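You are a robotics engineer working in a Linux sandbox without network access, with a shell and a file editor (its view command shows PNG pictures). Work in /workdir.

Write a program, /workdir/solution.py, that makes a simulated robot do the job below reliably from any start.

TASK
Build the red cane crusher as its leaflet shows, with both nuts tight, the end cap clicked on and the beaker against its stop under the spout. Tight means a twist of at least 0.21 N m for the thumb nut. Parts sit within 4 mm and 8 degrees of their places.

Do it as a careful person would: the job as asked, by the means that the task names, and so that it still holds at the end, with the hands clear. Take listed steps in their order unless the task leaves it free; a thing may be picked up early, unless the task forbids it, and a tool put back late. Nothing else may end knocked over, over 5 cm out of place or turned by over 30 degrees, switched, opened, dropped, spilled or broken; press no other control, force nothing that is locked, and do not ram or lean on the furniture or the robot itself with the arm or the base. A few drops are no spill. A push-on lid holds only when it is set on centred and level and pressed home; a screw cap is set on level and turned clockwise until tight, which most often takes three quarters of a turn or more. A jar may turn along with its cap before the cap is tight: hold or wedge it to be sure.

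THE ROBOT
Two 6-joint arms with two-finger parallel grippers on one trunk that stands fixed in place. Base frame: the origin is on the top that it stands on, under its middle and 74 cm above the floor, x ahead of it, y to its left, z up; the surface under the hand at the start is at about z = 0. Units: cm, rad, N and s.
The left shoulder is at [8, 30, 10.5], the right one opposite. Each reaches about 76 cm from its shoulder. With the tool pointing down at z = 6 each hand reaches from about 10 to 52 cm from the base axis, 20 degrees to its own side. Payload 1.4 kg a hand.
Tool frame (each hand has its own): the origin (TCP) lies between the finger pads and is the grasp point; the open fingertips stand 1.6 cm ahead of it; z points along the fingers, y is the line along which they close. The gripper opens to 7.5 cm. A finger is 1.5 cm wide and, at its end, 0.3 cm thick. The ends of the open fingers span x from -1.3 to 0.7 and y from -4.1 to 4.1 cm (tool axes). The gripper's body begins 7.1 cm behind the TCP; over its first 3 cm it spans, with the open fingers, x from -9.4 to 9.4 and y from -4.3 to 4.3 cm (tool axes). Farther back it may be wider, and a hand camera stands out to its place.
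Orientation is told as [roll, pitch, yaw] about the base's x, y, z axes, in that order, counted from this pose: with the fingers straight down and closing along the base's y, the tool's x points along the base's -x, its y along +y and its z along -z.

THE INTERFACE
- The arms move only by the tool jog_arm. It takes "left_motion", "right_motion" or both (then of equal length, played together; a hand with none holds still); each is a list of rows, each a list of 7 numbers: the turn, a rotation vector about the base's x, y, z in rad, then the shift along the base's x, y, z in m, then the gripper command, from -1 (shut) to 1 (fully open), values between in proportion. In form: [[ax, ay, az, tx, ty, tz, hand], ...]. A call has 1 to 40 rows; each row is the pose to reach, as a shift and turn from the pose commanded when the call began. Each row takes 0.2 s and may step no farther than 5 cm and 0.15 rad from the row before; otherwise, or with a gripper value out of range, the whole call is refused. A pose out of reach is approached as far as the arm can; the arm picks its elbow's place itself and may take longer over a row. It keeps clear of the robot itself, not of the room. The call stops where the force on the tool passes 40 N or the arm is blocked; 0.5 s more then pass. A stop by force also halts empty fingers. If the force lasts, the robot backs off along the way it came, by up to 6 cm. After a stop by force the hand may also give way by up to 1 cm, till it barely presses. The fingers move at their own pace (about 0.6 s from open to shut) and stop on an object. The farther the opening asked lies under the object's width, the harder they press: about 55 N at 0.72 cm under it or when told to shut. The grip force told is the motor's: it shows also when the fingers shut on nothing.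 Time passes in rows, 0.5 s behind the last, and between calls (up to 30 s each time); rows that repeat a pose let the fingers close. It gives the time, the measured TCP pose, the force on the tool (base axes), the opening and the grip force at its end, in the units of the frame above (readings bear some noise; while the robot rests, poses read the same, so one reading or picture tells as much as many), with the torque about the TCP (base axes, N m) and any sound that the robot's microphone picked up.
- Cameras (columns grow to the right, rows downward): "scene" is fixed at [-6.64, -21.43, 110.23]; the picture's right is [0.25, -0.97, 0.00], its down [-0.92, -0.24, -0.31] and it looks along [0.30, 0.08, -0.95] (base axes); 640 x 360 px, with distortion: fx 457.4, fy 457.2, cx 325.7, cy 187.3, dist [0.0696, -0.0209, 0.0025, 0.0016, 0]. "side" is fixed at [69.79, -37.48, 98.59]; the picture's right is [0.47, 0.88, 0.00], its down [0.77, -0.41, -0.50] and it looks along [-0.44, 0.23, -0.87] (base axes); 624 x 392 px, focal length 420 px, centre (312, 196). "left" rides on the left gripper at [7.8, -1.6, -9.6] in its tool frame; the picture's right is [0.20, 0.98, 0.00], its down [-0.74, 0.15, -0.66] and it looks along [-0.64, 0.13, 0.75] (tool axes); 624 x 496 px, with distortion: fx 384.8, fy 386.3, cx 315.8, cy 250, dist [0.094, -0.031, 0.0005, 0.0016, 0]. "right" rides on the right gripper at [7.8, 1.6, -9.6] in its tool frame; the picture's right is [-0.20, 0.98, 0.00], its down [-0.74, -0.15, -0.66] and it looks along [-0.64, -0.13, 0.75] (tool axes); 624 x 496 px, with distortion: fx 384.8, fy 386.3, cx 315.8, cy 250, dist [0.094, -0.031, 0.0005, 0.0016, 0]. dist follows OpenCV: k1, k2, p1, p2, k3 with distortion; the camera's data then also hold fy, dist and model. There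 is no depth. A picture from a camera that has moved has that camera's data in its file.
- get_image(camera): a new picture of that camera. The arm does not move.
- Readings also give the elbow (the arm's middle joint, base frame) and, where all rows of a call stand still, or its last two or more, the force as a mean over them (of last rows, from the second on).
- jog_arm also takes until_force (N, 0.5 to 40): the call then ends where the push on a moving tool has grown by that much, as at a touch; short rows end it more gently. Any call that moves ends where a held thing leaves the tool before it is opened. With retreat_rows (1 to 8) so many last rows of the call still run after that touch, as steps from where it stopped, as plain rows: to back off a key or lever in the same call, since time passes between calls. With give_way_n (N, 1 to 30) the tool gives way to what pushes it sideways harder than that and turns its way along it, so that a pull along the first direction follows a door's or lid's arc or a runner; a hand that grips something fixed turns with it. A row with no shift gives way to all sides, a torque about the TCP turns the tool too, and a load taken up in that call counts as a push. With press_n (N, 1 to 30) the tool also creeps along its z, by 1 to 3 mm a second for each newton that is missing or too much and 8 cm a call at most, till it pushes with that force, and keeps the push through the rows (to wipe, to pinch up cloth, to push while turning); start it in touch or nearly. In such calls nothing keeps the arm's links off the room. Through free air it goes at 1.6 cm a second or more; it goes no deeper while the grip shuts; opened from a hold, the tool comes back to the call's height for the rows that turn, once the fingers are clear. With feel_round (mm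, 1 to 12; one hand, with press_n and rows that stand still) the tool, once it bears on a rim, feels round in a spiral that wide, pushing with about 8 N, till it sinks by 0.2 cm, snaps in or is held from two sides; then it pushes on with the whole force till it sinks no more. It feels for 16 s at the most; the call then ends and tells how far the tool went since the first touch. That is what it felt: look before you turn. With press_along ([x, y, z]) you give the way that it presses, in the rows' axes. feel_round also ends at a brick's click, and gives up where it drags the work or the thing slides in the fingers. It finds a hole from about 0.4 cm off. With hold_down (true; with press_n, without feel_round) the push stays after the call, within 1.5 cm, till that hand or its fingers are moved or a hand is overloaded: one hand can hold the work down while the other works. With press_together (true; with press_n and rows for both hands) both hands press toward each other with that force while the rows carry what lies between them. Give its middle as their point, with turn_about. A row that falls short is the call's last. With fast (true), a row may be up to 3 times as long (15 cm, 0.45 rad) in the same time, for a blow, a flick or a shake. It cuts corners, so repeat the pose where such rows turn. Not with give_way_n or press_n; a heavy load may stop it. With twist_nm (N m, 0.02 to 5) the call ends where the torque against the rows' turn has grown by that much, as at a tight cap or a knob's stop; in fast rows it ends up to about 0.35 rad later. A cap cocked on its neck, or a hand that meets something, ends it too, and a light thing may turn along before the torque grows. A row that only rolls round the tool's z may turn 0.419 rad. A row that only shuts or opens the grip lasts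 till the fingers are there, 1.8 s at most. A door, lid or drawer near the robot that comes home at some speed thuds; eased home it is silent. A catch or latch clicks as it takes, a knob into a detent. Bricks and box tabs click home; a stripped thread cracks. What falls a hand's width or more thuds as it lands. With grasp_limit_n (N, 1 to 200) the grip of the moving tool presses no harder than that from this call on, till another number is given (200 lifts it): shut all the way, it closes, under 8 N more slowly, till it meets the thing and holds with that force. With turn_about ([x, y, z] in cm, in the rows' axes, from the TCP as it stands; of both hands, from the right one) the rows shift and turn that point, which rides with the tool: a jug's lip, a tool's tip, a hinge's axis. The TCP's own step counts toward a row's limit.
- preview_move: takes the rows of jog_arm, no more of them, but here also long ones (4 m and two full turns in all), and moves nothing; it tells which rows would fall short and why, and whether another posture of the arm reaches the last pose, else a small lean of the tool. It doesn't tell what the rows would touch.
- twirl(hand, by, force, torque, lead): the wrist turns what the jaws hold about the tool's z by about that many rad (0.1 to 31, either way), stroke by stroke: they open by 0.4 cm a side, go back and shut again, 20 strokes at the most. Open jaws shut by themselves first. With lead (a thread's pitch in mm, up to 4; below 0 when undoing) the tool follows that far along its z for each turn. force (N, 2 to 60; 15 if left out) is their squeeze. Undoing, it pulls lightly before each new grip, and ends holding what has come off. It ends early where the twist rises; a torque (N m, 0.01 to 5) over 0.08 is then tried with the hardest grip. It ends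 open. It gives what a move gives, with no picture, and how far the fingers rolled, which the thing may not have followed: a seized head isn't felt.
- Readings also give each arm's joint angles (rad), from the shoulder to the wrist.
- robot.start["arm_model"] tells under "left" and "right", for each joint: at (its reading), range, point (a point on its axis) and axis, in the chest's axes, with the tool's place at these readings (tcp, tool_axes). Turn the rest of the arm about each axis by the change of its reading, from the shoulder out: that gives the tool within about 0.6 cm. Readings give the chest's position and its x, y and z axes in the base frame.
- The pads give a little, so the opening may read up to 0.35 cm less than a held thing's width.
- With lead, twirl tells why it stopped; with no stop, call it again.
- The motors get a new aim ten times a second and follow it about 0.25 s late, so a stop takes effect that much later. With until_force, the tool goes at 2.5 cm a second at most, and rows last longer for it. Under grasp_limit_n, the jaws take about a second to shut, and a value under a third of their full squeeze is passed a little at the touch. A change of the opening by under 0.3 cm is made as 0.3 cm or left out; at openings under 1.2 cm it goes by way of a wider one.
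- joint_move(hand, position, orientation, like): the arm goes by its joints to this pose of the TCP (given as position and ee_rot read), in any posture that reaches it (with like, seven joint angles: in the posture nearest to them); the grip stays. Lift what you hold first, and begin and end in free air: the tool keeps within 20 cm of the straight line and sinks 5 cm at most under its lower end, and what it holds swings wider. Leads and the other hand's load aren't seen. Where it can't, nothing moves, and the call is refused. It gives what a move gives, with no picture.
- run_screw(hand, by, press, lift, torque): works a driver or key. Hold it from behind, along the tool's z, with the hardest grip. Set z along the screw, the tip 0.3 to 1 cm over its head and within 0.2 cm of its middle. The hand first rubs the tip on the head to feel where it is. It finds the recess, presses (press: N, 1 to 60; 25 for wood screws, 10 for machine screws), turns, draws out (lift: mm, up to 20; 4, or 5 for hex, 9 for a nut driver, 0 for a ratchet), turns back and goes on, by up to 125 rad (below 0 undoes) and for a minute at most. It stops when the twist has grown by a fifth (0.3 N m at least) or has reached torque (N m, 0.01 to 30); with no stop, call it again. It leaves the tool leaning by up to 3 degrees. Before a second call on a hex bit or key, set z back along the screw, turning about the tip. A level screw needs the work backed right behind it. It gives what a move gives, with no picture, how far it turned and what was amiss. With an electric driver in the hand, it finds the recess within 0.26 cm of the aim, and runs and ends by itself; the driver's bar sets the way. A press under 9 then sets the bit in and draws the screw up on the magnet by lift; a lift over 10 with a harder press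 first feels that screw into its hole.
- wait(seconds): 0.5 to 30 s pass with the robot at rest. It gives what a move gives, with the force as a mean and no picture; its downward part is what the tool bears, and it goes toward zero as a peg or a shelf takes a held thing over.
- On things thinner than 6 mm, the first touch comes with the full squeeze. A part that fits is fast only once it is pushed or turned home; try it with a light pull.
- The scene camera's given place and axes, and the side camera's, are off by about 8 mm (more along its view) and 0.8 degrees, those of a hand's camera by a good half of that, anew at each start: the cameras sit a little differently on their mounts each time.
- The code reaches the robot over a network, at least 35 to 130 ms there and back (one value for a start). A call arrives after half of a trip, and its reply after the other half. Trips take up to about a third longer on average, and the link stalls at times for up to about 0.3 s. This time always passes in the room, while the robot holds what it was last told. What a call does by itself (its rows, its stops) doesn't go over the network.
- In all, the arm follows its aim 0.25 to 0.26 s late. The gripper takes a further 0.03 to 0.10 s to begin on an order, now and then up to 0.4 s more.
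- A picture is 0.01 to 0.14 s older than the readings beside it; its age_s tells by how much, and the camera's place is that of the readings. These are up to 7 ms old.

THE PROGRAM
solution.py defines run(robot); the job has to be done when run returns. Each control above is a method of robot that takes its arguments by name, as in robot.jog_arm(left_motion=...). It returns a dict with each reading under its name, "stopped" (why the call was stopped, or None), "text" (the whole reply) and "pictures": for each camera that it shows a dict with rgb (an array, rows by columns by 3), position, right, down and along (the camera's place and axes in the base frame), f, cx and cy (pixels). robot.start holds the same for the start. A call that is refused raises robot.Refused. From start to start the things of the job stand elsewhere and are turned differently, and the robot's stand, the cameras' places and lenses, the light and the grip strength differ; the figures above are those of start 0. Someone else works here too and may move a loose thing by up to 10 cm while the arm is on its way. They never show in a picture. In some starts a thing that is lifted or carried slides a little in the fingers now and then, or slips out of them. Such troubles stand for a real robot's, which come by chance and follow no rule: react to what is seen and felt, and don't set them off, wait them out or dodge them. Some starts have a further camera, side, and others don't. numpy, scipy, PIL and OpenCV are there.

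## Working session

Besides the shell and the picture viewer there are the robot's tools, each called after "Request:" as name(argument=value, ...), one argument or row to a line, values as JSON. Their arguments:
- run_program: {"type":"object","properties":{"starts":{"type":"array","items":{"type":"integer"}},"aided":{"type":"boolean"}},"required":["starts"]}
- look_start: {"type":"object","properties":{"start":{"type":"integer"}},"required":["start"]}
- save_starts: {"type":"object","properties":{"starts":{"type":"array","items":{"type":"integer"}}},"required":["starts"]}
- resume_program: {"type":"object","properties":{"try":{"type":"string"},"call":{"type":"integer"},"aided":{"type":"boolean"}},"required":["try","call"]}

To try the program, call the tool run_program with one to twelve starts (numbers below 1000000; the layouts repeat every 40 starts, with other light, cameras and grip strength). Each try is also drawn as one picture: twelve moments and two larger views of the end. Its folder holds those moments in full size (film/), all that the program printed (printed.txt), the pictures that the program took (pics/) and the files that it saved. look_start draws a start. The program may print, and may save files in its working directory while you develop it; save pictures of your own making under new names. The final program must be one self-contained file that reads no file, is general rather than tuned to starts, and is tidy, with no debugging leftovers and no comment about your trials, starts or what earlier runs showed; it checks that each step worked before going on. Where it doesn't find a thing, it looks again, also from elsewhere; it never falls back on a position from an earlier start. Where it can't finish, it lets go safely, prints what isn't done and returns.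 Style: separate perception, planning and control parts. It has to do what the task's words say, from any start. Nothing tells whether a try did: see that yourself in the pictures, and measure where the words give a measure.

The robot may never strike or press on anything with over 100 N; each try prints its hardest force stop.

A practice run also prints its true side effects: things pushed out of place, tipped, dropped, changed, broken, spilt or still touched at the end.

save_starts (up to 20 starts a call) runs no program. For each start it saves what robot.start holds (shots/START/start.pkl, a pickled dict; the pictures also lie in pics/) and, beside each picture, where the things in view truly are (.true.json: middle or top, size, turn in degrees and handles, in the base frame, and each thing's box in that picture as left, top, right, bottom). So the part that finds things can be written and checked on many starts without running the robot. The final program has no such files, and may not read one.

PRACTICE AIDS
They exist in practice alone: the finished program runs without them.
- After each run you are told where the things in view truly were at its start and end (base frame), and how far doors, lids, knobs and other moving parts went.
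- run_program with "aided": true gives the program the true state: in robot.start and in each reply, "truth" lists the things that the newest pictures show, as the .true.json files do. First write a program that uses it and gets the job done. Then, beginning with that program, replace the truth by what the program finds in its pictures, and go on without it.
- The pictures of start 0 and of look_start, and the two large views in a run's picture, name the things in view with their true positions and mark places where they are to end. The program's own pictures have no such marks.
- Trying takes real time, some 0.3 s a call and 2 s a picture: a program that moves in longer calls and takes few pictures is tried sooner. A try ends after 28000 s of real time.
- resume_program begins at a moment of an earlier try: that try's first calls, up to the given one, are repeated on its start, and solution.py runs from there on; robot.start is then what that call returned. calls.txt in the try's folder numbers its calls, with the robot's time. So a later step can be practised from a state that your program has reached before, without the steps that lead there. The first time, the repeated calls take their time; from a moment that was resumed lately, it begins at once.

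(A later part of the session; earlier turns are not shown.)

```bash
cd /workdir && cat src/i_drive.py | sed -n 1,200p; grep -n "PARK" src/*.py | head -20
```

```text
# ======================================================================================================================
# Control: moving the arms
# ======================================================================================================================

class Driver:
    """Moves the arms, keeps their readings and takes their pictures. Postures are true joints unless called read."""
    STIFFNESS = np.array([250.0, 250.0, 250.0, 10.0, 10.0, 10.0])
    LAG = np.array([0.05, 0.1, 0.1, 0.28, 0.25, 0.3]) * DEG

    def __init__(self, robot):
        self.robot, self.readings = robot, dict(robot.start)
        self.lenses = {hand: robot.start["pictures"][hand] for hand in HANDS}
        self.arms, self.drawn = ({hand: Arm(hand) for hand in HANDS} for _ in range(2))
        self.aim = {hand: self.read(hand) for hand in HANDS}
        self.lead = {hand: np.zeros(6) for hand in HANDS}
        self.push = {hand: np.zeros(3) for hand in HANDS}
        self.asked = dict.fromkeys(HANDS, FULL_OPENING)
        self.load = dict.fromkeys(HANDS, 0.0)
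        self.wish = {hand: self.joints(hand) for hand in HANDS}
        self.misses = {hand: [] for hand in HANDS}
        self.sounds, self.halted = [], set()

    def read(self, hand):
        axes = Rotation.from_euler("xyz", self.readings[f"{hand}_ee_rot"]).as_matrix() @ TOOL_DOWN
        return self.drawn[hand].joints_for(pose(self.readings[f"{hand}_position"], axes))

    def joints(self, hand):
        return self.arms[hand].true_joints(self.read(hand), self.load[hand])

    def give(self, hand, q):
        """By how much the load and the push keep the joints from their aims."""
        arm = self.arms[hand]
        pushing = self.push[hand] @ arm.jacobian(q, arm.tool(q)[..., :3, 3])[..., 3:, :] / 100
        return (arm.torques(q, self.load[hand]) - arm.torques(q) - pushing) / self.STIFFNESS

    def relax(self, hand):
        """Aims the arm where it is, so that it neither bears nor presses on anything."""
        q = self.joints(hand)
        self.load[hand], self.push[hand] = 0.0, np.zeros(3)
        self.play(hand, [q] * 2)

    def tool(self, hand):
        return self.arms[hand].tool(self.joints(hand))

    def opening(self, hand):
        return self.readings[f"{hand}_opening"]

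    def force(self, hand):
        return norm(self.readings[f"{hand}_ft_force"])

    def snapped(self):
        """Whether something was heard to snap on, and not to pop off after that."""
        return next((sound != "pop" for sound in self.sounds[::-1] if sound in ("snap", "click", "pop")), False)

    def balls(self, hand):
        return self.arms[hand].balls(self.joints(hand), hand_balls(hand, self.opening(hand)))

    def picture(self, hand):
        shot = self.robot.get_image(camera=hand)["pictures"][hand]
        frame = Frame(self.tool(hand) @ self.arms[hand].mount(), doubt(0.2 * DEG, 0.08))
        return Picture(shot, hand, self.read(hand), frame, [self.balls(each) for each in HANDS])

    def play(self, hand, postures, openings=None, **options):
        """Aims at one posture after the other, 0.2 s each. Returns why the arm stopped early, or None. After such a
        stop, the arm takes its load up again by and by."""
        postures = np.array(postures)
        if np.isnan(postures).any():
            raise Trouble(f"the {hand} arm cannot reach there")
        ramp = min(len(postures), 6) if hand in self.halted else 1
        shares = np.minimum(np.arange(1, len(postures) + 1) / ramp, 1)[:, None]
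        aims = self.arms[hand].read_joints(postures, self.load[hand]) - shares * self.give(hand, postures)
        self.halted.discard(hand)
        for aim, step in zip(aims, np.diff(postures, axis=0, prepend=[self.wish[hand]])):
            self.lead[hand] = np.clip(self.lead[hand] + step, -self.LAG, self.LAG)
            aim[:] = np.clip(aim + self.lead[hand], JOINT_LOW - 0.012, JOINT_HIGH + 0.012)
        self.wish[hand] = postures[-1]
        openings = np.broadcast_to(self.asked[hand] if openings is None else openings, len(aims))
        steps = step_between(*(self.drawn[hand].tool(q) for q in (np.r_[[self.aim[hand]], aims[:-1]], aims)))
        counts = np.ceil(np.maximum(norm(steps[:, :3]) / 0.135, norm(steps[:, 3:]) / 4.5) + 1e-9).astype(int)
        aims = np.concatenate([np.linspace(a, b, count + 1)[1:]
                               for a, b, count in zip([self.aim[hand], *aims], aims, counts)])
        openings = np.repeat(np.clip(openings, 0, FULL_OPENING), counts)
        for first in range(0, len(aims), 40):
            part = slice(first, first + 40)
            rows = step_between(self.drawn[hand].tool(self.aim[hand]), self.drawn[hand].tool(aims[part]))
            rows = np.c_[rows[:, :3], rows[:, 3:] / 100, 2 * openings[part] / FULL_OPENING - 1]
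            try:
                reply = self.robot.jog_arm(**{f"{hand}_motion": rows.tolist()}, **options)
            except self.robot.Refused as refusal:
                raise Trouble(f"a move of the {hand} arm was refused ({refusal})") from refusal
            self.readings = {**self.readings, **reply}
            self.sounds += [reply["heard"]] if reply.get("heard") else []
            self.aim[hand], self.asked[hand] = aims[part][-1], openings[part][-1]
            stopped = reply["stopped"] or next((key for key in reply if "as far as" in key or "short" in key), None)
            if stopped:
                for what in BODY, OTHER_ARM:
                    self.arms[hand].shy[what] += 1.0 * (f"meet the {what}" in reply["text"])
                self.aim[hand], self.wish[hand] = self.read(hand), self.joints(hand)
                self.halted.add(hand)
                self.misses[hand].clear()
                return stopped
        return None

    def fingers(self, hand, opening):
        self.play(hand, [self.wish[hand]] * 3, opening)

    def follow(self, hand, way, speed=20.0, opening=None):
        """Goes along postures in free air at about `speed` cm a second, slowing down at each of them."""
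        if len(way) < 2:
            return
        postures = []
        for a, b in zip(way, way[1:]):
            sweep = np.abs(b - a) @ [35, 30, 28, 20, 15, 10]
            count = int(np.ceil(0.62 * sweep / (0.2 * speed))) + 1
            share = np.linspace(0, 1, count + 1)[1:, None]
            postures += list(a + (b - a) * (0.4 * share + 0.6 * share ** 2 * (3 - 2 * share)))
        stopped = self.play(hand, postures + [way[-1]], opening) or self.true_up(hand)
        if stopped:
            reached = travel_between(np.array(postures), self.joints(hand)).argmin()
            if "reach" in stopped and reached > 1:
                self.play(hand, postures[max(reached - 4, 0):reached][::-1])
            raise Trouble(f"the {hand} arm stopped on its way ({stopped})")

    def true_up(self, hand):
        """If an arm in free air rests well off its aim, or time and again a little off it, the robot has moved that
        aim; this sets it right again."""
        arm, wish, misses = self.arms[hand], self.wish[hand], self.misses[hand]
        miss = step_between(self.tool(hand), arm.tool(wish))
        log("miss" * int(norm(miss[3:]) > 0.3), hand, miss * [57, 57, 57, 1, 1, 1], self.readings[f"{hand}_ft_force"])
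        if self.force(hand) > 12:
            return None
        if max(norm(miss[3:]), 15 * norm(miss[:3])) < 0.7:
            misses[:] = misses[-3:] + [miss] * (self.load[hand] < 0.1)
            if len(misses) < 3 or norm(np.median(misses, 0)[3:]) < 0.2:
                return None
            miss = np.median(misses, 0) * [0.5, 0.5, 0.5, 1, 1, 1]
        log("TRUE UP", hand, miss * [57, 57, 57, 1, 1, 1])
        misses.clear()
        self.aim[hand] = self.aim[hand] - np.linalg.pinv(arm.jacobian(wish, arm.tool(wish)[:3, 3])) @ miss
        return self.play(hand, [wish] * 2)

    def line(self, hand, goal, start=None, step=0.5):
        """The postures that take the tool straight to a pose."""
        arm = self.arms[hand]
        start = arm.tool(self.wish[hand]) if start is None else start
        whole = step_between(start, goal)
        count = int(max(norm(whole[3:]), 12 * norm(whole[:3])) / step) + 1
        q = arm.joints_for(nudged(start, whole * np.linspace(0, 1, count + 1)[1:, None]))
        if arm.room(q).min() < -0.01:
            raise Trouble(f"the {hand} arm cannot reach along its line")
        return q

    def reach(self, hand, goal, speed=5.0):
        """Takes the tool straight to a pose nearby."""
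        stopped = self.play(hand, self.line(hand, goal, step=0.2 * speed))
        if stopped:
            raise Trouble(f"the {hand} arm stopped on its way ({stopped})")


src/b_arm.py:11:PARK = np.array([-1.1, -0.3, 1.25, 1.4, 1.57, 0.0])
src/h_plan.py:120:        upper = carry(self.arms[OTHER[hand]].frames(PARK)[1], LINK_BALLS[1][:4, :3])
src/j_hands.py:47:        if travel_between(self.drive.joints(hand), PARK) > 0.1:
src/j_hands.py:48:            self.go(hand, PARK, tidy=False)
src/j_scout.py:61:            postures = {picture.hand: self.arms[picture.hand].true_joints(picture.read), OTHER[picture.hand]: PARK}
```

```bash
cd /workdir && cat >> dev/lib.py <<'E'

def final_pics(run,lo=1,hi=10**6,M=None,cov=doubt(.2*DEG,.08)):
    """pictures of a run of the final program (no meta): joints from the camera's pose"""
    import json
    M=M or models();cam=lambda j:pose(j['position'],Rotation.from_matrix(np.c_[j['right'],j['down'],j['along']]).as_matrix())
    meta=pickle.load(open('/workdir/runs/043_start81/meta.pkl','rb'));mount={}
    for h in HANDS:
        m=[m for m in meta if m['cam']==h][0];L=m['last'];mount[h]=inverse(pose(L[h+'_position'],rpy(L[h+'_ee_rot'])))@cam(m['lens'])
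    P=[]
    for f in sorted(glob.glob(f'/workdir/runs/{run}/pics/*.png'),key=lambda f:int(os.path.basename(f).split('_')[0])):
        n,h=os.path.basename(f)[:-4].split('_');n=int(n)
        if lo<=n<=hi and h in HANDS:
            j=json.load(open(f[:-3]+'json'));q={h:NOM[h].joints_for(cam(j)@inverse(mount[h])),OTHER[h]:PARK}
            d=dict(cam=h,last={k+'_opening':7.5 for k in HANDS},q=q,shot=dict(j,rgb=cv2.imread(f)[:,:,::-1].copy()));P.append(oldpic(d,M,cov));P[-1].d=d;P[-1].n=n
    return P,M
def final_survey(run,n=45):
    """calibrated survey pictures and the scene with the base, cached"""
    P,M=final_pics(run,1,125);P=P[:n];f=f'/workdir/tmp/V{run}.pkl'
    if not os.path.exists(f):
        C=Calibration(M,P);reball(P,M);B=Part(BASE,Frame(find_base(P),None));C.anchor([B],(20,10,5,3,3,3,3,3,3,2.5,2.5,2))
        pickle.dump(({h:M[h].values for h in HANDS},[p.frame.at for p in P],B.frame.at,C.points[C.sure]),open(f,'wb'))
    v,cams,b,pts=pickle.load(open(f,'rb'))
    for h in HANDS: M[h].values=v[h]
    for p in P: p.frame.at=M[p.hand].camera(p.read)[0]
    reball(P,M)
    for p,c in zip(P,cams): p.frame.at=c;p.frame.cov=None
    return Scene(Part(BASE,Frame(b,None)),wood_hues(P)),P,M,pts
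E
cat > tmp/r1.py <<'E'
exec(open('/workdir/dev/lib.py').read())
log=lambda *a:print(*[np.round(x,2) if isinstance(x,(np.ndarray,float)) else x for x in a],flush=True)
run=sys.argv[1];t0=time.time();S,P,M,pts=final_survey(run);print(len(P),'base',S.base.frame.at[:3,3],yaw_of(S.base.frame.at)/DEG,time.time()-t0)
find_fixtures(S,P,pts)
for sh,f in S.boards: print('board',f.at[:3,3],yaw_of(f.at)/DEG)
for c in S.clutter: print('clutter',c.at[:3,3],yaw_of(c.at)/DEG,c.half)
d=dict(v2=1,values={h:M[h].values for h in HANDS},base=S.base.frame.at,wood=S.wood,boards=[(1 if len(sh.fine)>1 else -1,fr.at) for sh,fr in S.boards],stands=[fr.at for _,fr in S.stands],clutter=[(c.at,c.half,c.round) for c in S.clutter],parts=[])
pickle.dump(d,open(f'/workdir/tmp/W{run}.pkl','wb'))
sp=find_plain_parts(S,P,(3,60),S.base.frame.at[1,3]+np.array([-58,62]))
print([k.name for k in S.missing()]);print([(s,p.round(1)) for s,p in sp if s=='red'],time.time()-t0)
E
(python3 tmp/r1.py 044_start102 > tmp/r1_102.txt 2>&1 &) ; python3 tmp/r1.py 044_start107 > tmp/r1_107.txt 2>&1; sleep 20; cat tmp/r1_102.txt tmp/r1_107.txt
```

```text
45 base [26.79 28.15  0.  ] 81.87405303735535 25.068819761276245
card 828 746.26
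stand [44.66 35.53] 3.86 0.58 from [44.47 36.72] 4.5
stand [64.1  83.98] 179.68 0.6 from [44.5  83.65] 0.0
stand [63.32 -9.95] 179.75 0.63 from [ 43.5  -10.35] 0.0
board [26.4  59.44 -0.  ] -5.050648273333261
board [26.79 -2.64 -0.01] -0.13257379093388993
clutter [ 33.   -44.85   0.  ] 0.0 [10.5  8.5  9. ]
clutter [ 33.   -44.85   0.  ] 0.0 [13.5 11.5  1.5]
clutter [ 29.25 106.15   0.  ] 0.0 [14.25 16.5   9.  ]
clutter [ 29.25 106.15   0.  ] 0.0 [17.25 19.5   1.5 ]
ok thumb nut [16.    6.51  1.94] 258 1.1 0
ok thumb nut [11.63 -2.24  0.75] 121 0.83 0
ok bush [22.52 72.66  2.13] 137 0.89 6
ok bush [29.87 53.47  2.05] 142 0.91 0
ok bush [22.94 65.64  2.05] 157 0.95 0
ok bush [ 9.27 63.73  0.85] 138 0.76 180
ok bush [18.48 47.94  2.05] 155 0.89 0
ok bush [22.02 58.61  2.05] 152 0.92 0
ok gear [22.7   7.02  2.19] 340 0.78 0
ok sleeve [29.11 -7.63  4.92] 193 1.08 0
ok beaker [24.25 50.26  3.6 ] 356 0.94 0
ok sleeve [ 29.1  -13.35   5.34] 98 0.69 0
ok end cap [ 17.91 -19.78   1.15] 80 0.96 180
ok short roll [16.66 57.09  6.85] 236 0.82 0
ok short roll [32.39 65.96  6.85] 197 0.78 0
ok long roll [35.56 58.41  8.4 ] 325 1.08 0
['top plate', 'gear', 'crank']
[('red', array([36.7, -2.5,  2.3]))] 53.99880862236023
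45 base [ 27.09 -17.72  -0.  ] -168.06730240294624 26.451234817504883
card 716 693.03
stand [47.6  -4.49] -0.42 0.83 from [47.3  -8.72] 0.0
stand [68.86 39.73] -179.41 0.67 from [49.   37.78] 0.0
stand [ 68.47 -54.75] -179.97 0.69 from [ 48.5  -54.72] 0.0
board [30.03 13.79  0.01] -2.543518619585373
board [ 31.27 -48.38  -0.02] -0.36769898275189616
clutter [34.91 49.13  0.  ] 14.03624439239502 [8.85 5.09 9.  ]
clutter [34.91 49.13  0.  ] 14.03624439239502 [11.85  8.09  1.5 ]
clutter [ 20.   -92.47   0.  ] 0.0 [23.5  10.25  9.  ]
clutter [ 20.   -92.47   0.  ] 0.0 [26.5  13.25  1.5 ]
ok thumb nut [ 18.28 -38.55   1.93] 209 1.11 0
ok thumb nut [ 29.12 -48.1    1.93] 214 1.16 0
ok bush [17.73 26.42  2.06] 162 0.98 0
ok bush [16.96 17.84  2.06] 216 1.08 0
ok bush [27.75 16.07  2.06] 193 1.04 0
ok bush [18.76 12.77  2.06] 169 0.98 0
ok bush [19.01  8.15  2.06] 157 0.97 0
ok bush [36.02 16.73  2.06] 133 0.87 0
ok gear [ 27.39 -38.94   2.18] 274 0.75 0
ok sleeve [ 33.78 -59.46   5.33] 195 1.08 0
ok sleeve [ 33.78 -53.69   5.33] 233 1.14 0
ok top plate [ 41.31 -48.51   2.58] 941 1.12 0
ok end cap [ 24.09 -50.59   1.83] 161 1.31 0
ok beaker [31.04  1.97  3.61] 324 1.02 0
ok short roll [39.2  -0.01  6.86] 292 1.0 0
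ok short roll [34.76 22.32  6.86] 238 0.84 0
['long roll', 'gear', 'crank']
[('red', array([ 41.6, -48.3,   2.3])), ('red', array([ 41.6, -48.3,   2.3]))] 56.06214189529419
```

```bash
cd /workdir && cat > tmp/r2.py <<'E'
exec(open('/workdir/dev/lib.py').read())
log=lambda *a:print(*[np.round(x,2) if isinstance(x,(np.ndarray,float)) else x for x in a],flush=True)
run='044_start102';S0,P,M,pts=final_survey(run);S=unpack_scene(pickle.load(open(f'/workdir/tmp/W{run}.pkl','rb')))
spot=np.array([36.7,-2.5,2.3]);m=identify(S,P,spot,[PLATE],False);print(m.evidence,m.fit,m.part.middle(),yaw_of(m.part.frame.at)/DEG,m.part.frame.at[2,2],has_room(S,m.part))
part=m.part;inside=carry(part.frame.at,part.kind.balls[:,:3]);print(inside[:,2].min(),S.is_open(part.middle(),True),[round(s.distance(inside).min(),2) for s in S.walls()+S.floors(2.5)])
views=best_views(P,spot,2.,5,S.screens());mont([draw(Outline(p,PLATE.shape,part.frame),450) for p in views],3,'/workdir/tmp/a.png',1)
E
python3 tmp/r2.py; grep -n "PLATE = " -A14 src/c_shape.py; grep -n "SHEET_DEPTH" src/c_shape.py
```

```text
924.4316680357239 1.1230629223509374 [36.55 -2.48  1.98] -90.29755294198154 0.9993230634020989 False
1.8143008812362726 True [np.float64(24.26), np.float64(82.52), np.float64(10.26), np.float64(18.91), np.float64(23.09), np.float64(27.61), np.float64(17.55), np.float64(42.09), np.float64(44.13), np.float64(46.65), np.float64(41.49), np.float64(59.34), np.float64(89.76), np.float64(90.22), np.float64(91.02), np.float64(90.84), np.float64(64.44), np.float64(65.08), np.float64(66.18), np.float64(65.93), np.float64(19.67), np.float64(5.84), np.float64(10.74), np.float64(16.11), np.float64(14.99), np.float64(11.84), np.float64(14.95), np.float64(19.21), np.float64(18.25), np.float64(16.59), np.float64(13.69),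 np.float64(20.25), np.float64(20.67), np.float64(14.08), np.float64(14.28), np.float64(20.32), np.float64(31.8), np.float64(23.33), np.float64(22.52), np.float64(18.22), np.float64(31.15), np.float64(19.83), np.float64(24.97), np.float64(24.12), np.float64(31.95), np.float64(28.97), np.float64(28.67), np.float64(31.4), np.float64(61.52), np.float64(37.15), np.float64(0.63), np.float64(-0.28), np.float64(-0.27), np.float64(10.22), np.float64(56.13), np.float64(4.78), np.float64(8.38)]
217:PLATE = Kind("top plate", _plate_shape(), ("red",), (0,), 1,
218-             [Grip((x, 0, 0.4), 6.0, past=(0.65, 0.65), turns=2) for x in (0, -3, 3, -6.6, 6.6)]
219-             + [Grip((x, 0, 0.4), 6.0, past=(0.27, 0.27), effort=3.0, turns=2) for x in (0, -3, 3)], mass=0.17)
220-NUT = Kind("thumb nut", Shape([tube(0.87, 0, 0.5, 0.5), tube(1.47, 0.5, 1.5, 0.42)]), ("brass",), (0, 90, 55, 180), 0,
221-           [Grip((0, 0, 1.0), 2.9, past=(0.65, 0.35))], ((0, 0), (20, 0), (90, 90), (103, 90)))
222-GEAR = Kind("gear", _gear_shape(), ("black", "grey"), (0, 180, 24, 150, 90), 12,
223-            [Grip((0, 0, 1.6), 2.4, past=(0.5, 0.3))], ((0, 0), (30, 0), (90, 90)), 0.03)
224-CRANK = Kind("crank", _crank_shape(), ("grey",), (0, 85, -85), 1,
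225-             [Grip((0, 0, 1.3), 2.6, past=(0.9, 0.5)), Grip((8.8, 0, 4.2), 2.2, effort=4.0),
226-              Grip((8.8, 0, 3.3), 2.2, 1.3, effort=8.0)],
227-             ((0, 0), (89, 89), (-89, -89)), 0.06)
228-CAP = Kind("end cap", Domed([tube(1.19, 0, 1.3)], [tube(1.2, 0, 1.8)], [(0, 0, 0, 0.71, -1)], 0.24, 1.58, 1.3),
229-           ("black",), (0, 180, 90), 0, [Grip((0, 0, 0.75), 2.4, past=(0.5, 0.55))],
230-           ((0, 0), (20, 0), (90, 90), (103, 90)))
231-BEAKER = Kind("beaker", Shape([tube(2.52, 0, 0.2, smooth=True), tube(2.52, 0, 4.8, 2.37)], [tube(2.52, 0, 4.8)],
139:CARD_LEAN, SHEET_DEPTH = 30 * DEG, 19.7
187:    sheet = block((0, SHEET_DEPTH), (-21.1, 21.1), (0, 0.25))
```

View /workdir/tmp/a.png

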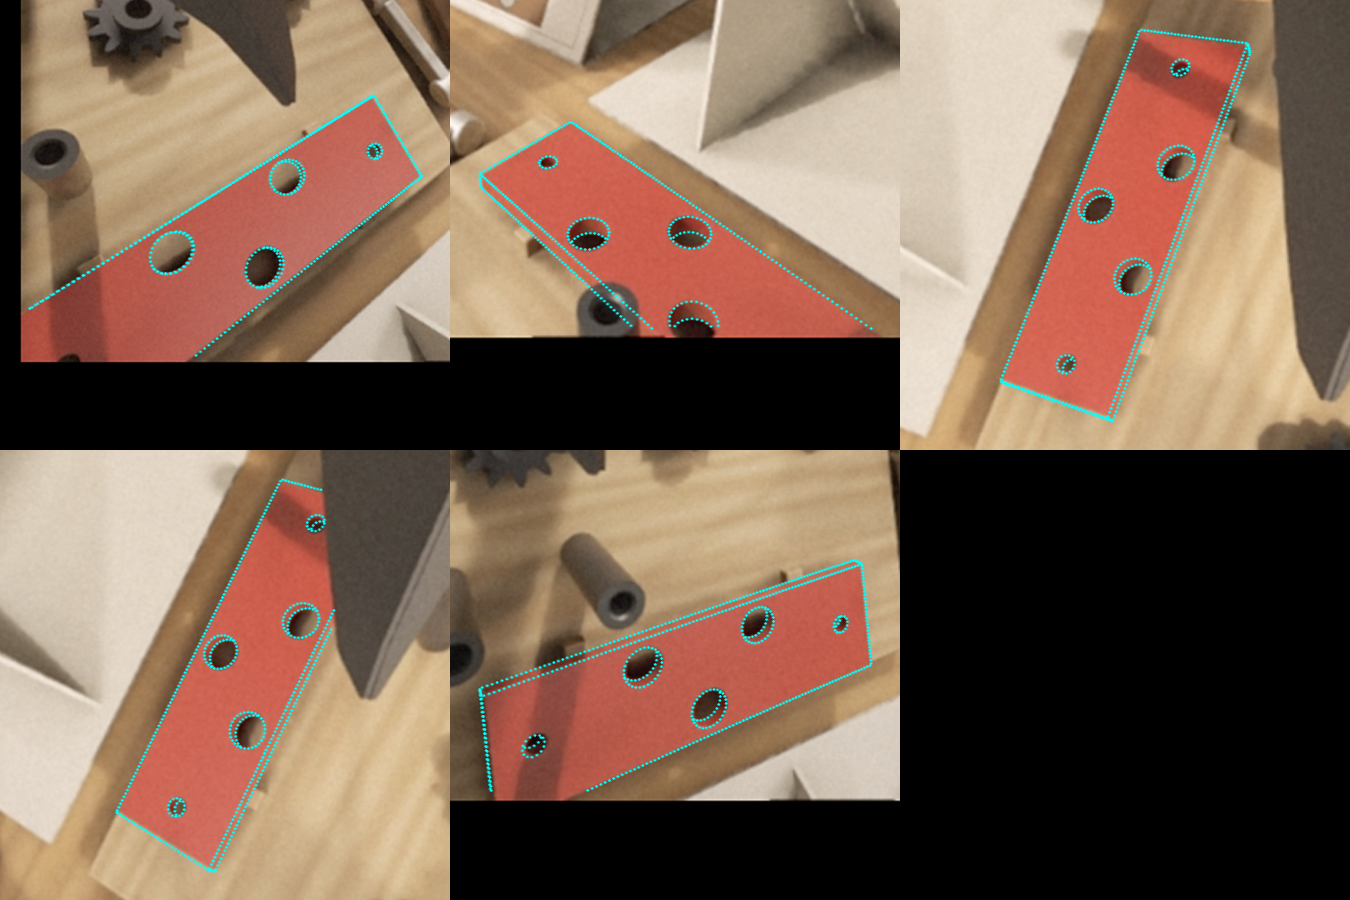

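```bash
cd /workdir && cat src/e_calib.py; sed -n 1,60p src/b_arm.py
```

```text
# ======================================================================================================================
# Perception: calibrating the arms by the pictures of their cameras
# ======================================================================================================================

def find_features(picture):
    """Slopes and descriptors of the picture's keypoints that do not lie on the robot."""
    grey = cv2.cvtColor(picture.rgb, cv2.COLOR_RGB2GRAY)
    keys, marks = cv2.SIFT_create(1300, contrastThreshold=0.015).detectAndCompute(grey, picture.clear_of_robot())
    if len(keys) < 10:
        return np.zeros((0, 2)), np.zeros((0, 128), np.float32)
    return picture.slopes(np.array([key.pt for key in keys]) - 0.25), np.sqrt(marks / marks.sum(1, keepdims=True))


def find_tracks(pictures):
    """Sightings of points that three pictures or more share: picture numbers, point numbers and slopes."""
    features = [find_features(picture) for picture in pictures]
    first = np.cumsum([0] + [len(slopes) for slopes, _ in features])
    sights = [picture.frame.world()[:3, 2] for picture in pictures]
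    links = [np.zeros((0, 2), int)]
    for a, b in itertools.combinations(range(len(pictures)), 2):
        if sights[a] @ sights[b] < 0.5 or min(len(features[a][0]), len(features[b][0])) < 15:
            continue
        apart = 2 - 2 * features[a][1] @ features[b][1].T
        mine, theirs = np.arange(len(apart)), apart.argmin(1)
        least, mutual = apart[mine, theirs], apart.argmin(0)[theirs] == mine
        apart[mine, theirs] = 4
        pairs = np.c_[mine, theirs][mutual & (least < 0.6 * apart.min(1))]
        if len(pairs) >= 15:
            _, kept = cv2.findEssentialMat(features[a][0][pairs[:, 0]], features[b][0][pairs[:, 1]], np.eye(3),
                                           cv2.USAC_MAGSAC, 0.999, 0.002)
            if kept is not None and kept.sum() >= 15:
                links.append(pairs[kept[:, 0] > 0] + first[[a, b]])
    links = np.concatenate(links)
    _, track = connected_components(sparse.coo_matrix((np.ones(len(links)), links.T), (first[-1],) * 2), False)
    view = np.repeat(np.arange(len(pictures)), np.diff(first))
    views_of = np.bincount(np.unique(np.c_[track, view], axis=0)[:, 0])
    kept = ((np.bincount(track) == views_of) & (views_of >= 3))[track]
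    return view[kept], np.unique(track[kept], return_inverse=True)[1], np.concatenate([f[0] for f in features])[kept]


def summed(index, values, count):
    """The sums of the values that share an index."""
    pick = sparse.csr_matrix((np.ones(len(index)), (index, np.arange(len(index)))), (count, len(index)))
    return (pick @ values.reshape(len(index), -1)).reshape((count,) + values.shape[1:])


class Calibration:
    """Fits the arms' values, each picture's small stray from them and the points seen, all to the pictures."""
    STRAY = np.r_[[0.12 * DEG] * 3, [0.05] * 3]

    def __init__(self, arms, pictures):
        self.arms, self.pictures = arms, pictures
        self.view, self.point, self.slopes = find_tracks(pictures)
        if len(self.view) < 500:
            raise Trouble("too few features to calibrate the arms by")
        self.count = self.point.max() + 1
        self.strays = np.zeros((len(pictures), 6))
        self._place_cameras()
        for k in range(26):
            if k in (0, 4, 8, 14):
                self._triangulate()
            self._improve(max(0.5, 25 * 0.8 ** k))

    def anchor(self, things, reaches):
        """Ties the fit to things that stand level on the table, and corrects their poses."""
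        frames = [Frame(thing.frame.at, doubt([0.02 * DEG, 0.02 * DEG, 0.2], [3, 3, 0.01])) for thing in things]
        priors = {frame: frame.at for frame in frames}
        for before, reach in zip((np.inf, *reaches), reaches):
            if before > 3:
                outlines = [outline for thing, frame in zip(things, frames) for outline in self._showing(thing, frame)]
            self._improve(0.5, outlines, priors, reach)
        for thing, frame in zip(things, frames):
            thing.frame.at = frame.at

    def _showing(self, thing, frame):
        """A thing's outlines in the pictures of each hand that show the most of it."""
        shape, count = thing.kind.shape, 12 if thing.kind is BASE else 4
        outlines = [Outline(p, shape, frame) for p in self.pictures if p.faces(thing.middle(), shape.size)]
        outlines.sort(key=lambda outline: -outline.lay()[3].sum() * outline.share)
        return [outline for hand in HANDS for outline in [o for o in outlines if o.picture.hand == hand][:count]
                if outline.share > 0.2]

    def _place_cameras(self):
        modelled = [self.arms[picture.hand].camera(picture.read) for picture in self.pictures]
        self.cameras = nudged(np.array([camera for camera, _ in modelled]), self.strays)
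        self.chain = np.c_[np.concatenate([np.kron(np.eye(2)[HANDS.index(picture.hand)], rates)
                                           for picture, (_, rates) in zip(self.pictures, modelled)]),
                           np.eye(self.strays.size)]
        for picture, camera in zip(self.pictures, self.cameras):
            picture.frame.at = camera

    def _triangulate(self):
        cameras = self.cameras[self.view]
        rays = unit((cameras[:, :3, :3] @ np.c_[self.slopes, np.ones(len(self.view))][..., None])[..., 0])
        across = np.eye(3) - 0.997 * rays[:, :, None] * rays[:, None]
        aims = across @ (cameras[:, :3, 3] + 60 * rays)[..., None]
        self.points = np.linalg.solve(*(summed(self.point, a, self.count) for a in (across, aims)))[..., 0]

    def _from_points(self, width):
        """The normal equations of the cameras' steps, and how the points follow such steps."""
        views, axes = len(self.cameras), self.cameras[self.view, :3, :3]
        offsets = self.points[self.point] - self.cameras[self.view, :3, 3]
        local = (offsets[:, None] @ axes)[:, 0]
        depth = np.maximum(local[:, 2:], 3)
        miss = self.slopes - local[:, :2] / depth
        spread = 1 + dot(miss, miss) / (2 * width) ** 2
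        weight = ((local[:, 2] > 3) / width ** 2 / spread ** 2)[:, None, None]
        by_point = np.concatenate([np.broadcast_to(np.eye(2), (len(miss), 2, 2)), (miss - self.slopes)[..., None]], 2)
        by_point = by_point / depth[..., None] @ np.swapaxes(axes, 1, 2)
        by_camera = np.concatenate([by_point @ skew(offsets), -by_point], 2)
        point_t, camera_t = (weight * np.swapaxes(a, 1, 2) for a in (by_point, by_camera))
        firm = summed(self.point, point_t @ by_point, self.count)
        self.sure = (np.linalg.eigvalsh(firm)[:, 0] > 0.3 ** -2) & (np.bincount(self.point, spread < 2) >= 3)
        firm += np.eye(3) * (30 / (norm(self.points - (25, 0, 25)) + 20) ** 2)[:, None, None]
        pull = summed(self.point, point_t @ miss[..., None], self.count).ravel()
        loose = sparse.bsr_matrix((np.linalg.inv(firm), np.arange(self.count), np.arange(self.count + 1))).tocsr()
        ties = sparse.bsr_matrix((camera_t @ by_point, self.point, np.searchsorted(self.view, np.arange(views + 1))),
                                 (6 * views, 3 * self.count)).tocsr()
        matrix = (sparse.block_diag(summed(self.view, camera_t @ by_camera, views)) - ties @ loose @ ties.T).toarray()
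        vector = summed(self.view, camera_t @ miss[..., None], views).ravel() - ties @ (loose @ pull)
        return matrix, vector, lambda step: (loose @ (pull - ties.T @ step)).reshape(-1, 3)

    def _improve(self, width, outlines=(), priors=None, reach=2.0):
        matrix, vector, follow = self._from_points(width / self.pictures[0].focal[0])
        marks, arms = list(priors or ()), [self.arms[hand] for hand in HANDS]
        matrix, vector = np.pad(matrix, (0, 6 * len(marks))), np.pad(vector, (0, 6 * len(marks)))
        if outlines:
            rates, weights, misses = edge_terms(outlines, [p.frame for p in self.pictures] + marks, reach)
            trusted = rates.T * (3 * weights / (1 + (misses / (0.5 * reach)) ** 2) ** 1.5)
            matrix, vector = matrix + trusted @ rates, vector + trusted @ misses
        chain = block_diag(self.chain, np.eye(6 * len(marks)))
        spreads = np.r_[Arm.SPREAD, Arm.SPREAD, np.hypot(self.STRAY, 0.5 * self.strays).ravel()]
        stiffness = block_diag(np.diag(spreads ** -2.0), *[np.linalg.inv(mark.cov) for mark in marks])
        back = np.concatenate([m.EXPECTED - m.values for m in arms] + [-self.strays.ravel()]
                              + [step_between(mark.at, priors[mark]) for mark in marks])
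        step = np.linalg.solve(chain.T @ matrix @ chain + stiffness, chain.T @ vector + stiffness @ back)
        size, ends = len(Arm.EXPECTED), self.chain.shape[1]
        for k, arm in enumerate(arms):
            arm.values += step[k * size:(k + 1) * size]
        for mark, move in zip(marks, step[ends:].reshape(-1, 6)):
            mark.at = nudged(mark.at, move)
        self.strays += step[2 * size:ends].reshape(-1, 6)
        self.points += follow(self.chain @ step[:ends])
        self._place_cameras()


# ======================================================================================================================
# The robot's build
# ======================================================================================================================

SIDE = {"left": 1, "right": -1}
OTHER = {"left": "right", "right": "left"}
JOINT_LOW = np.array([-2.2, -1.3, 0.5, -1.52, 0.3, -2.04])
JOINT_HIGH = np.array([2.0, 2.0, 3.0, 1.52, 2.84, 2.04])
LINK_STEPS = np.array([[2, 0, 0], [0, 0, 26.41], [-6, 0, 24.5], [0, 0, 7.4], [0, 0, 0], [4.4, 0, 16.63]])
LINK_MASSES = ((1, (0, 0, 13), 1.5), (2, (-3, 0, 12), 1.0), (3, (0, 0, 3.7), 0.45), (5, (0, 0, 6), 1.15))
PARK = np.array([-1.1, -0.3, 1.25, 1.4, 1.57, 0.0])
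TOOL_DOWN = np.diag([-1.0, 1.0, -1.0])
FULL_OPENING = 7.5
FINGER_TIP = 1.62
FINGER_EDGE = 0.8
# The finger, level by level along the tool's z: z, x of its slanted side, thickness.
FINGER = np.array([[-7.0, -9.3, 2.4], [-5.4, -9.3, 2.3], [-4.8, -7.5, 2.1], [-4.0, -5.8, 1.85], [-3.0, -4.5, 1.5],
                   [-1.0, -2.6, 0.75], [0.0, -1.7, 0.55], [FINGER_TIP, -0.35, 0.22]])
FOOT_PLATES = [block((2.3, 9.7), (20 * side, 40 * side), (-1, 0.4)) for side in (1, -1)]
TRUNK = FOOT_PLATES + [tube(4.2, -1, 8, at=(6, 30)), tube(4.2, -1, 8, at=(6, -30)), tube(5.3, -1, 8.5),
                       rod((1, 0, 7), (-15, 0, 53), 2.2), tube(10, 52, 74, at=(-12, 0)),
                       block((-8, 4.5), (-23, 23), (-1, 12))]
GUARDED = TRUNK + [tube(6.6, 7.2, 12, at=(6, 30 * side)) for side in (1, -1)]
BODY, OTHER_ARM = "robot's body", "other arm"


class Arm:
    """An arm's kinematics. Its values tell how it differs from its drawing: the offsets of its joints' readings, the
    joints' sag per N m, and the steps of the camera's mount and of the arm's foot. For the step at hand it keeps the
    postures in which it failed, and by how much it is to shy from the robot's own parts."""
    EXPECTED = np.r_[np.zeros(6), np.array([0, 0.08, 0.1, 0.3, 1.0, 0.5]) * DEG, np.zeros(12)]
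    SPREAD = np.r_[np.array([0.3, 1.2, 1.2, 3, 2, 2, 0.01, 0.06, 0.06, 0.2, 0.4, 0.3, 0.6, 0.6, 0.6]) * DEG,
                   [0.4] * 3, np.array([0.4, 1.0, 0.3]) * DEG, 1.5, 0.5, 0.5]

    def __init__(self, hand):
        self.hand, self.side, self.values = hand, SIDE[hand], self.EXPECTED.copy()
        self.axes = np.array([-self.side * Z, Y, Y, Y, -self.side * X, -self.side * Z])
        self.start_afresh()

    def start_afresh(self):
        self.failed_in, self.shy = [], {BODY: 0.0, OTHER_ARM: 0.0}

    def foot(self):
        return nudged(pose((6.0, 30.0 * self.side, 10.5)), self.values[18:])

    def mount(self):
        """The camera's pose in the tool frame."""
        along = unit([-0.643, 0.1332 * self.side, 0.7543])
        right = unit(np.cross(along, Z))
        return nudged(pose((7.83, -1.62 * self.side, -9.65), np.c_[right, np.cross(along, right), along]),
                      self.values[12:18])

    def frames(self, q):
        """The frames of the six links, each at its joint, and of the tool: shape (..., 7, 4, 4)."""
        turns = rot((np.asarray(q) - [0, 0, 0, 0, np.pi / 2, 0])[..., None] * self.axes)
        foot = self.foot()
        frames, axes, origin = [], foot[:3, :3], foot[:3, 3]
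        for j in range(6):
            axes = axes @ turns[..., j, :, :]
            frames.append(pose(origin, axes))
```

```bash
cd /workdir && cat > tmp/r3.py <<'E'
exec(open('/workdir/dev/lib.py').read())
import matplotlib;matplotlib.use('Agg');import matplotlib.pyplot as plt
fig,ax=plt.subplots(2,2,figsize=(15,8))
for k,run in enumerate(['044_start102','044_start107']):
    v,c,b,pts=pickle.load(open(f'/workdir/tmp/V{run}.pkl','rb'));p=pts[(pts[:,2]<3)&(pts[:,2]>-2)]
    ax[k,0].scatter(p[:,1],p[:,2],c=p[:,0],s=6);ax[k,0].grid();ax[k,1].scatter(p[:,1],p[:,0],c=p[:,2],s=8,cmap='jet',vmin=-1,vmax=2);ax[k,1].set_aspect(1)
plt.tight_layout();plt.savefig('/workdir/tmp/a.png',dpi=90)
E
python3 tmp/r3.py; sed -n 130,216p src/c_shape.py
```

```text
        points[:, :2] *= np.abs(points[:, :2]).max(1, keepdims=True) / np.maximum(norm(points[:, :2], True), 1e-9)
    return np.c_[carry(solid.at, points), np.full(len(points), 1.15 * radius)]


SOCKETS = ((-3.1, 1.55), (3.1, 1.55), (0.0, 4.85))
STUDS = ((-8.2, 3.2), (8.2, 3.2))
BOARD_TOP, BASE_TOP, TRAY_FLOOR, SOCKET_TOP, STUD_TOP = 1.2, 1.6, 8.0, 9.2, 18.6
PLATE_TOP, THREAD = 17.1, 0.75
STOP_MIDDLE = np.array([0.0, -5.62, 0.0])
CARD_LEAN, SHEET_DEPTH = 30 * DEG, 19.7


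def _base_shape():
    fine = [block((-11.5, 11.5), (-9, 9), (0, BASE_TOP)), block((-7, 7), (0.45, 5.95), (BASE_TOP, 7)),
            block((-10.5, 10.5), (-1.3, 7.7), (7, TRAY_FLOOR)), block((-1.3, 1.3), (-4, -1.3), (7.7, 7.95)),
            block((-10.5, 10.5), (7.4, 7.7), (TRAY_FLOOR, 8.7))]
    for side in (-1, 1):
        fine += [block((10.2 * side, 10.5 * side), (-1.3, 7.4), (TRAY_FLOOR, 8.7)),
                 block((1.0 * side, 10.2 * side), (-1.3, -1.0), (TRAY_FLOOR, 8.7)),
                 block((1.1 * side, 1.3 * side), (-4, -1.3), (7.95, 8.2))]
    fine += [tube(0.4, TRAY_FLOOR, STUD_TOP, at=at) for at in STUDS]
    fine += [tube(1.41, TRAY_FLOOR, SOCKET_TOP, 0.92, at) for at in SOCKETS]
    stop = [block((2.63, 2.93), (-1.18, 1.18), (BASE_TOP, 2.35)).moved(pose(STOP_MIDDLE) @ spin(k * np.pi / 4))
            for k in range(5)]
    return Shape(fine, fine + stop, pitch=0.3)


def _roll_shape(top):
    return Shape([tube(0.59, 0, 1.5), tube(2.14, 1.5, 7.4), tube(0.59, 7.4, top)], pitch=0.2)


def _gear_shape():
    tooth = np.array([[1.82, -0.29, 0], [2.2, -0.23, 0], [2.55, -0.09, 0]])
    outline = np.concatenate([carry(spin(k * np.pi / 6), np.r_[tooth, tooth[::-1] * [1, -1, 1]]) for k in range(12)])
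    sides = list(zip(outline, np.roll(outline, -1, 0)))
    teeth = [block((1.7, 2.45), (-0.15, 0.15), (0, 1), smooth=True).moved(spin(k * np.pi / 6)) for k in range(12)]
    return Shape([tube(1.2, 1, 2, 0.63), tube(1.82, 0, 1, 0.63, smooth=True)] + teeth,
                 [tube(1.2, 1, 2), tube(2.55, 0, 1)], rings=[(0, 0, 0, 0.6, -1)],
                 lines=[(a, b, unit(np.cross(b - a, Z))) for a, b in sides] + [(a + Z, b + Z, Z) for a, b in sides])


def _crank_shape():
    end = (8.8, 0)
    arm = [tube(1.3, 0, 2, 0.62), block((1, 8.8), (-0.73, 0.73), (0.4, 1.3)), tube(1, 0, 1.6, at=end)]
    handle = [tube(r, z0, z1, at=end, smooth=True) for r, z0, z1 in ((0.85, 1.6, 2.8), (1.1, 2.8, 5.4), (1, 5.4, 6.25))]
    return Shape(arm + handle, arm + [tube(1.15, 1.6, 6.6, at=end)], rings=[(*end, 6.6, 0.6, 1)], pitch=0.2)


def _plate_shape():
    holes = [(x, y - 3.2, 0.46) for x, y in STUDS] + [(x, y - 3.2, 0.93) for x, y in SOCKETS]
    return Shape([block((-10, 10), (-3, 3), (0, 0.8), holes)], pitch=0.2)


def _stand_shape():
    """A leaflet's stand: the card leans towards +x, over the foot sheet, on two gussets."""
    lean = pose(axes=rot_about(Y, CARD_LEAN))
    card = block((0, 0.3), (-21.1, 21.1), (0, 30.6)).moved(lean)
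    sheet = block((0, SHEET_DEPTH), (-21.1, 21.1), (0, 0.25))
    tip, top = np.array([18.6, 0, 0.25]), carry(lean, (0.3, 0, 24.2))
    slope = pose(tip, rot_onto(Z, unit(top - tip)))
    pieces = [(slope, (-13, 0), (-1, 9)), (slope, (-6.9, 0), (9, 15)), (slope, (-2, 0), (15, 20)),
              (lean, (0, 5), (3, 19))]
    gussets = [block(xs, (y - 0.15, y + 0.15), zs).moved(at) for y in (-12.7, 12.7) for at, xs, zs in pieces]
    return Shape([card, sheet], [card, sheet] + gussets, pitch=0.5,
                 lines=[(top + y * Y, tip + y * Y, unit([1, 0, 0.3])) for y in (-12.7, 12.7)])


BASE = Kind("base", _base_shape(), fold=1, grips=[Grip((*SOCKETS[2], 8.8), 2.82, past=(0.5, 0.5))])
BUSH = Kind("bush", Shape([tube(0.87, 0, 1.1, 0.63), tube(1.25, 1.1, 1.55, 0.63, smooth=True),
                           tube(1.25, 1.1, 1.7, 0.78)], [tube(0.87, 0, 1.1), tube(1.25, 1.1, 1.7)]),
            ("brass",), (0, 180, 71, 90), 0,
            [Grip((0, 0, 1.4), 2.5, past=(0.68, 0.18)), Grip((0, 0, 0.45), 1.74, past=(0.3, 0.5), effort=0.2),
             Grip((0, 0, 1.4), 2.5, 1.3, past=(0.1, 0.1), effort=5.0)],
            ((0, 0), (71, 71), (103, 71)))
SHORT_ROLL = Kind("short roll", _roll_shape(11.3), ("grey", "black", "ribbed", "thick"), (0, 90), 0,
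                  [Grip((0, 0, 5.0), 4.28, 0.0), Grip((0, 0, 6.4), 4.28, 0.4), Grip((0, 0, 9.3), 1.18, 0.0, effort=0.3),
                   Grip((0, 0, 3.2), 4.28, 1.25, effort=6.0), Grip((0, 0, 5.6), 4.28, 1.25, effort=6.0),
                   Grip((0, 0, 2.3), 4.28, 1.25, effort=8.0), Grip((0, 0, 8.6), 1.18, effort=4.0),
                   Grip((0, 0, 10.6), 1.18, effort=4.0), Grip((0, 0, 0.6), 1.18, 1.25, effort=8.0)],
                  ((90, 90),), 0.3)
LONG_ROLL = Kind("long roll", _roll_shape(14.4), SHORT_ROLL.signs, (0, 90), 0,
                 SHORT_ROLL.grips + [Grip((0, 0, 12.0), 1.18, 0.4, effort=0.4)], ((90, 90),), 0.3)
ROLLS = (SHORT_ROLL, LONG_ROLL)
RIBS = Shape([tube(2.1, 1.9, 7.0, smooth=True)], pitch=0.3,
             lines=[(2.1 * out + 1.9 * Z, 2.1 * out + 7 * Z, out) for out in heading(np.arange(18) * np.pi / 9)])
SLEEVE = Kind("sleeve", Shape([tube(0.94, 0, 8.3, 0.55)]), ("black", "grey", "thin"), (0, 90), 0,
              [Grip((0, 0, 6.6), 1.88, 0.4), Grip((0, 0, 4.2), 1.88)], ((0, 0), (90, 90)), 0.03)Traceback (most recent call last):
  File "/workdir/tmp/r3.py", line 2, in <module>
    import matplotlib;matplotlib.use('Agg');import matplotlib.pyplot as plt
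    ^^^^^^^^^^^^^^^^^
ModuleNotFoundError: No module named 'matplotlib'
```

View /workdir/tmp/a.png

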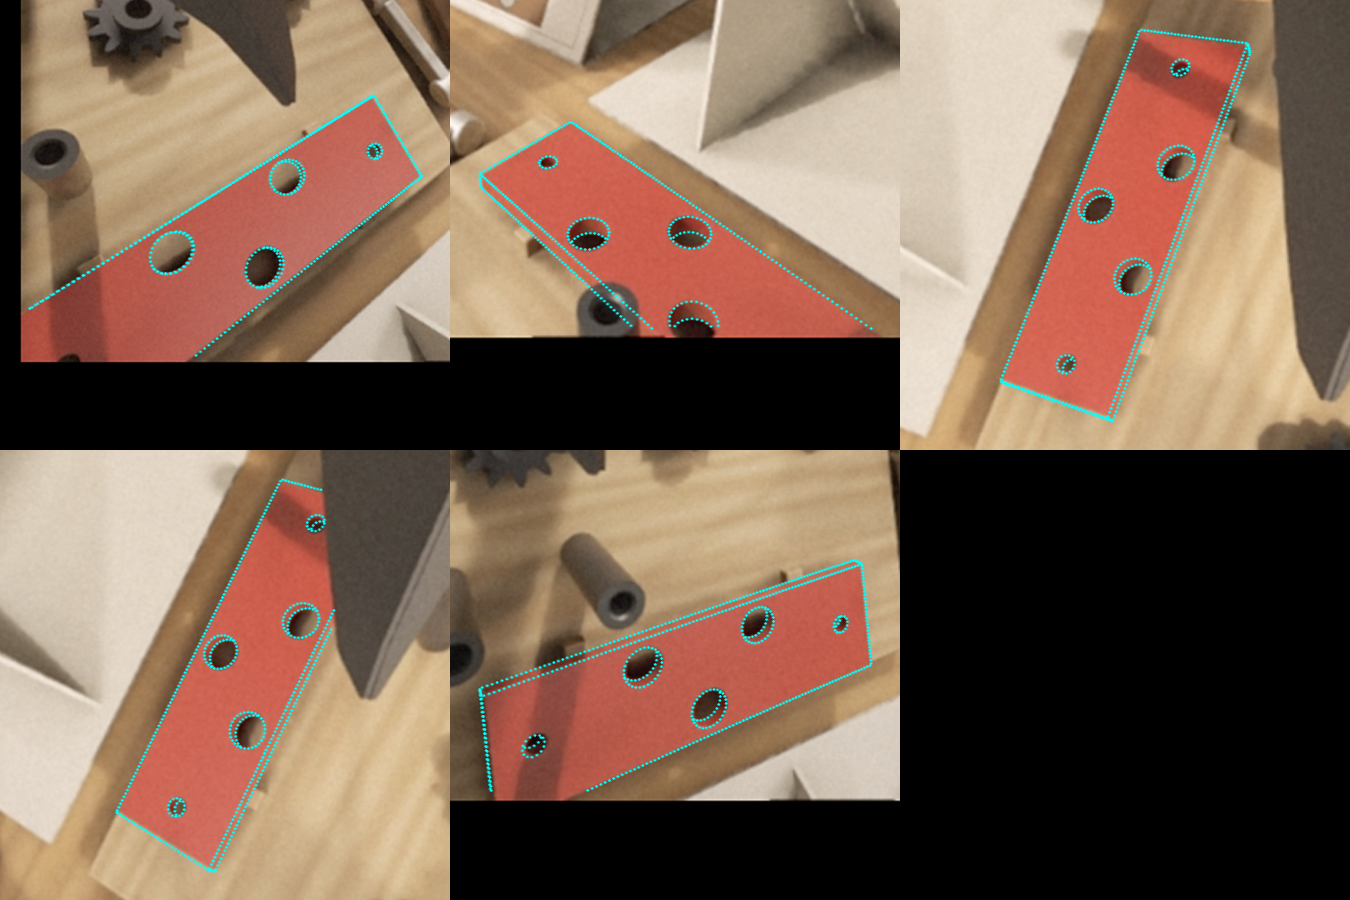

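```bash
cd /workdir && cat > tmp/r3.py <<'E'
import pickle,numpy as np,cv2,sys
rows=[]
for run in sys.argv[1:]:
    v,c,b,pts=pickle.load(open(f'/workdir/tmp/V{run}.pkl','rb'));p=pts[(pts[:,2]<3)&(pts[:,2]>-2)];y0=b[1,3]
    a=np.full((300,750,3),255,np.uint8);t=a.copy()
    for z in (-1,0,1,1.2,2): cv2.line(a,(0,int(180-60*z)),(750,int(180-60*z)),(200,200,200) if z not in(0,1.2) else (0,0,0))
    col=lambda v:tuple(int(x) for x in cv2.applyColorMap(np.uint8([[np.clip(v,0,1)*255]]),cv2.COLORMAP_JET)[0,0])
    for x,y,z in p:
        cv2.circle(a,(int(375-4.5*(y-y0)),int(180-60*z)),2,col(x/60),-1);cv2.circle(t,(int(375-4.5*(y-y0)),int(295-4.5*x)),2,col((z+1)/3),-1)
    cv2.putText(a,run+' %d'%len(p),(5,20),0,.6,(0,0,0));rows.append(np.hstack([a,t]))
cv2.imwrite('/workdir/tmp/a.png',np.vstack(rows))
E
python3 tmp/r3.py 044_start102 044_start107
```

```text
(no output)
```

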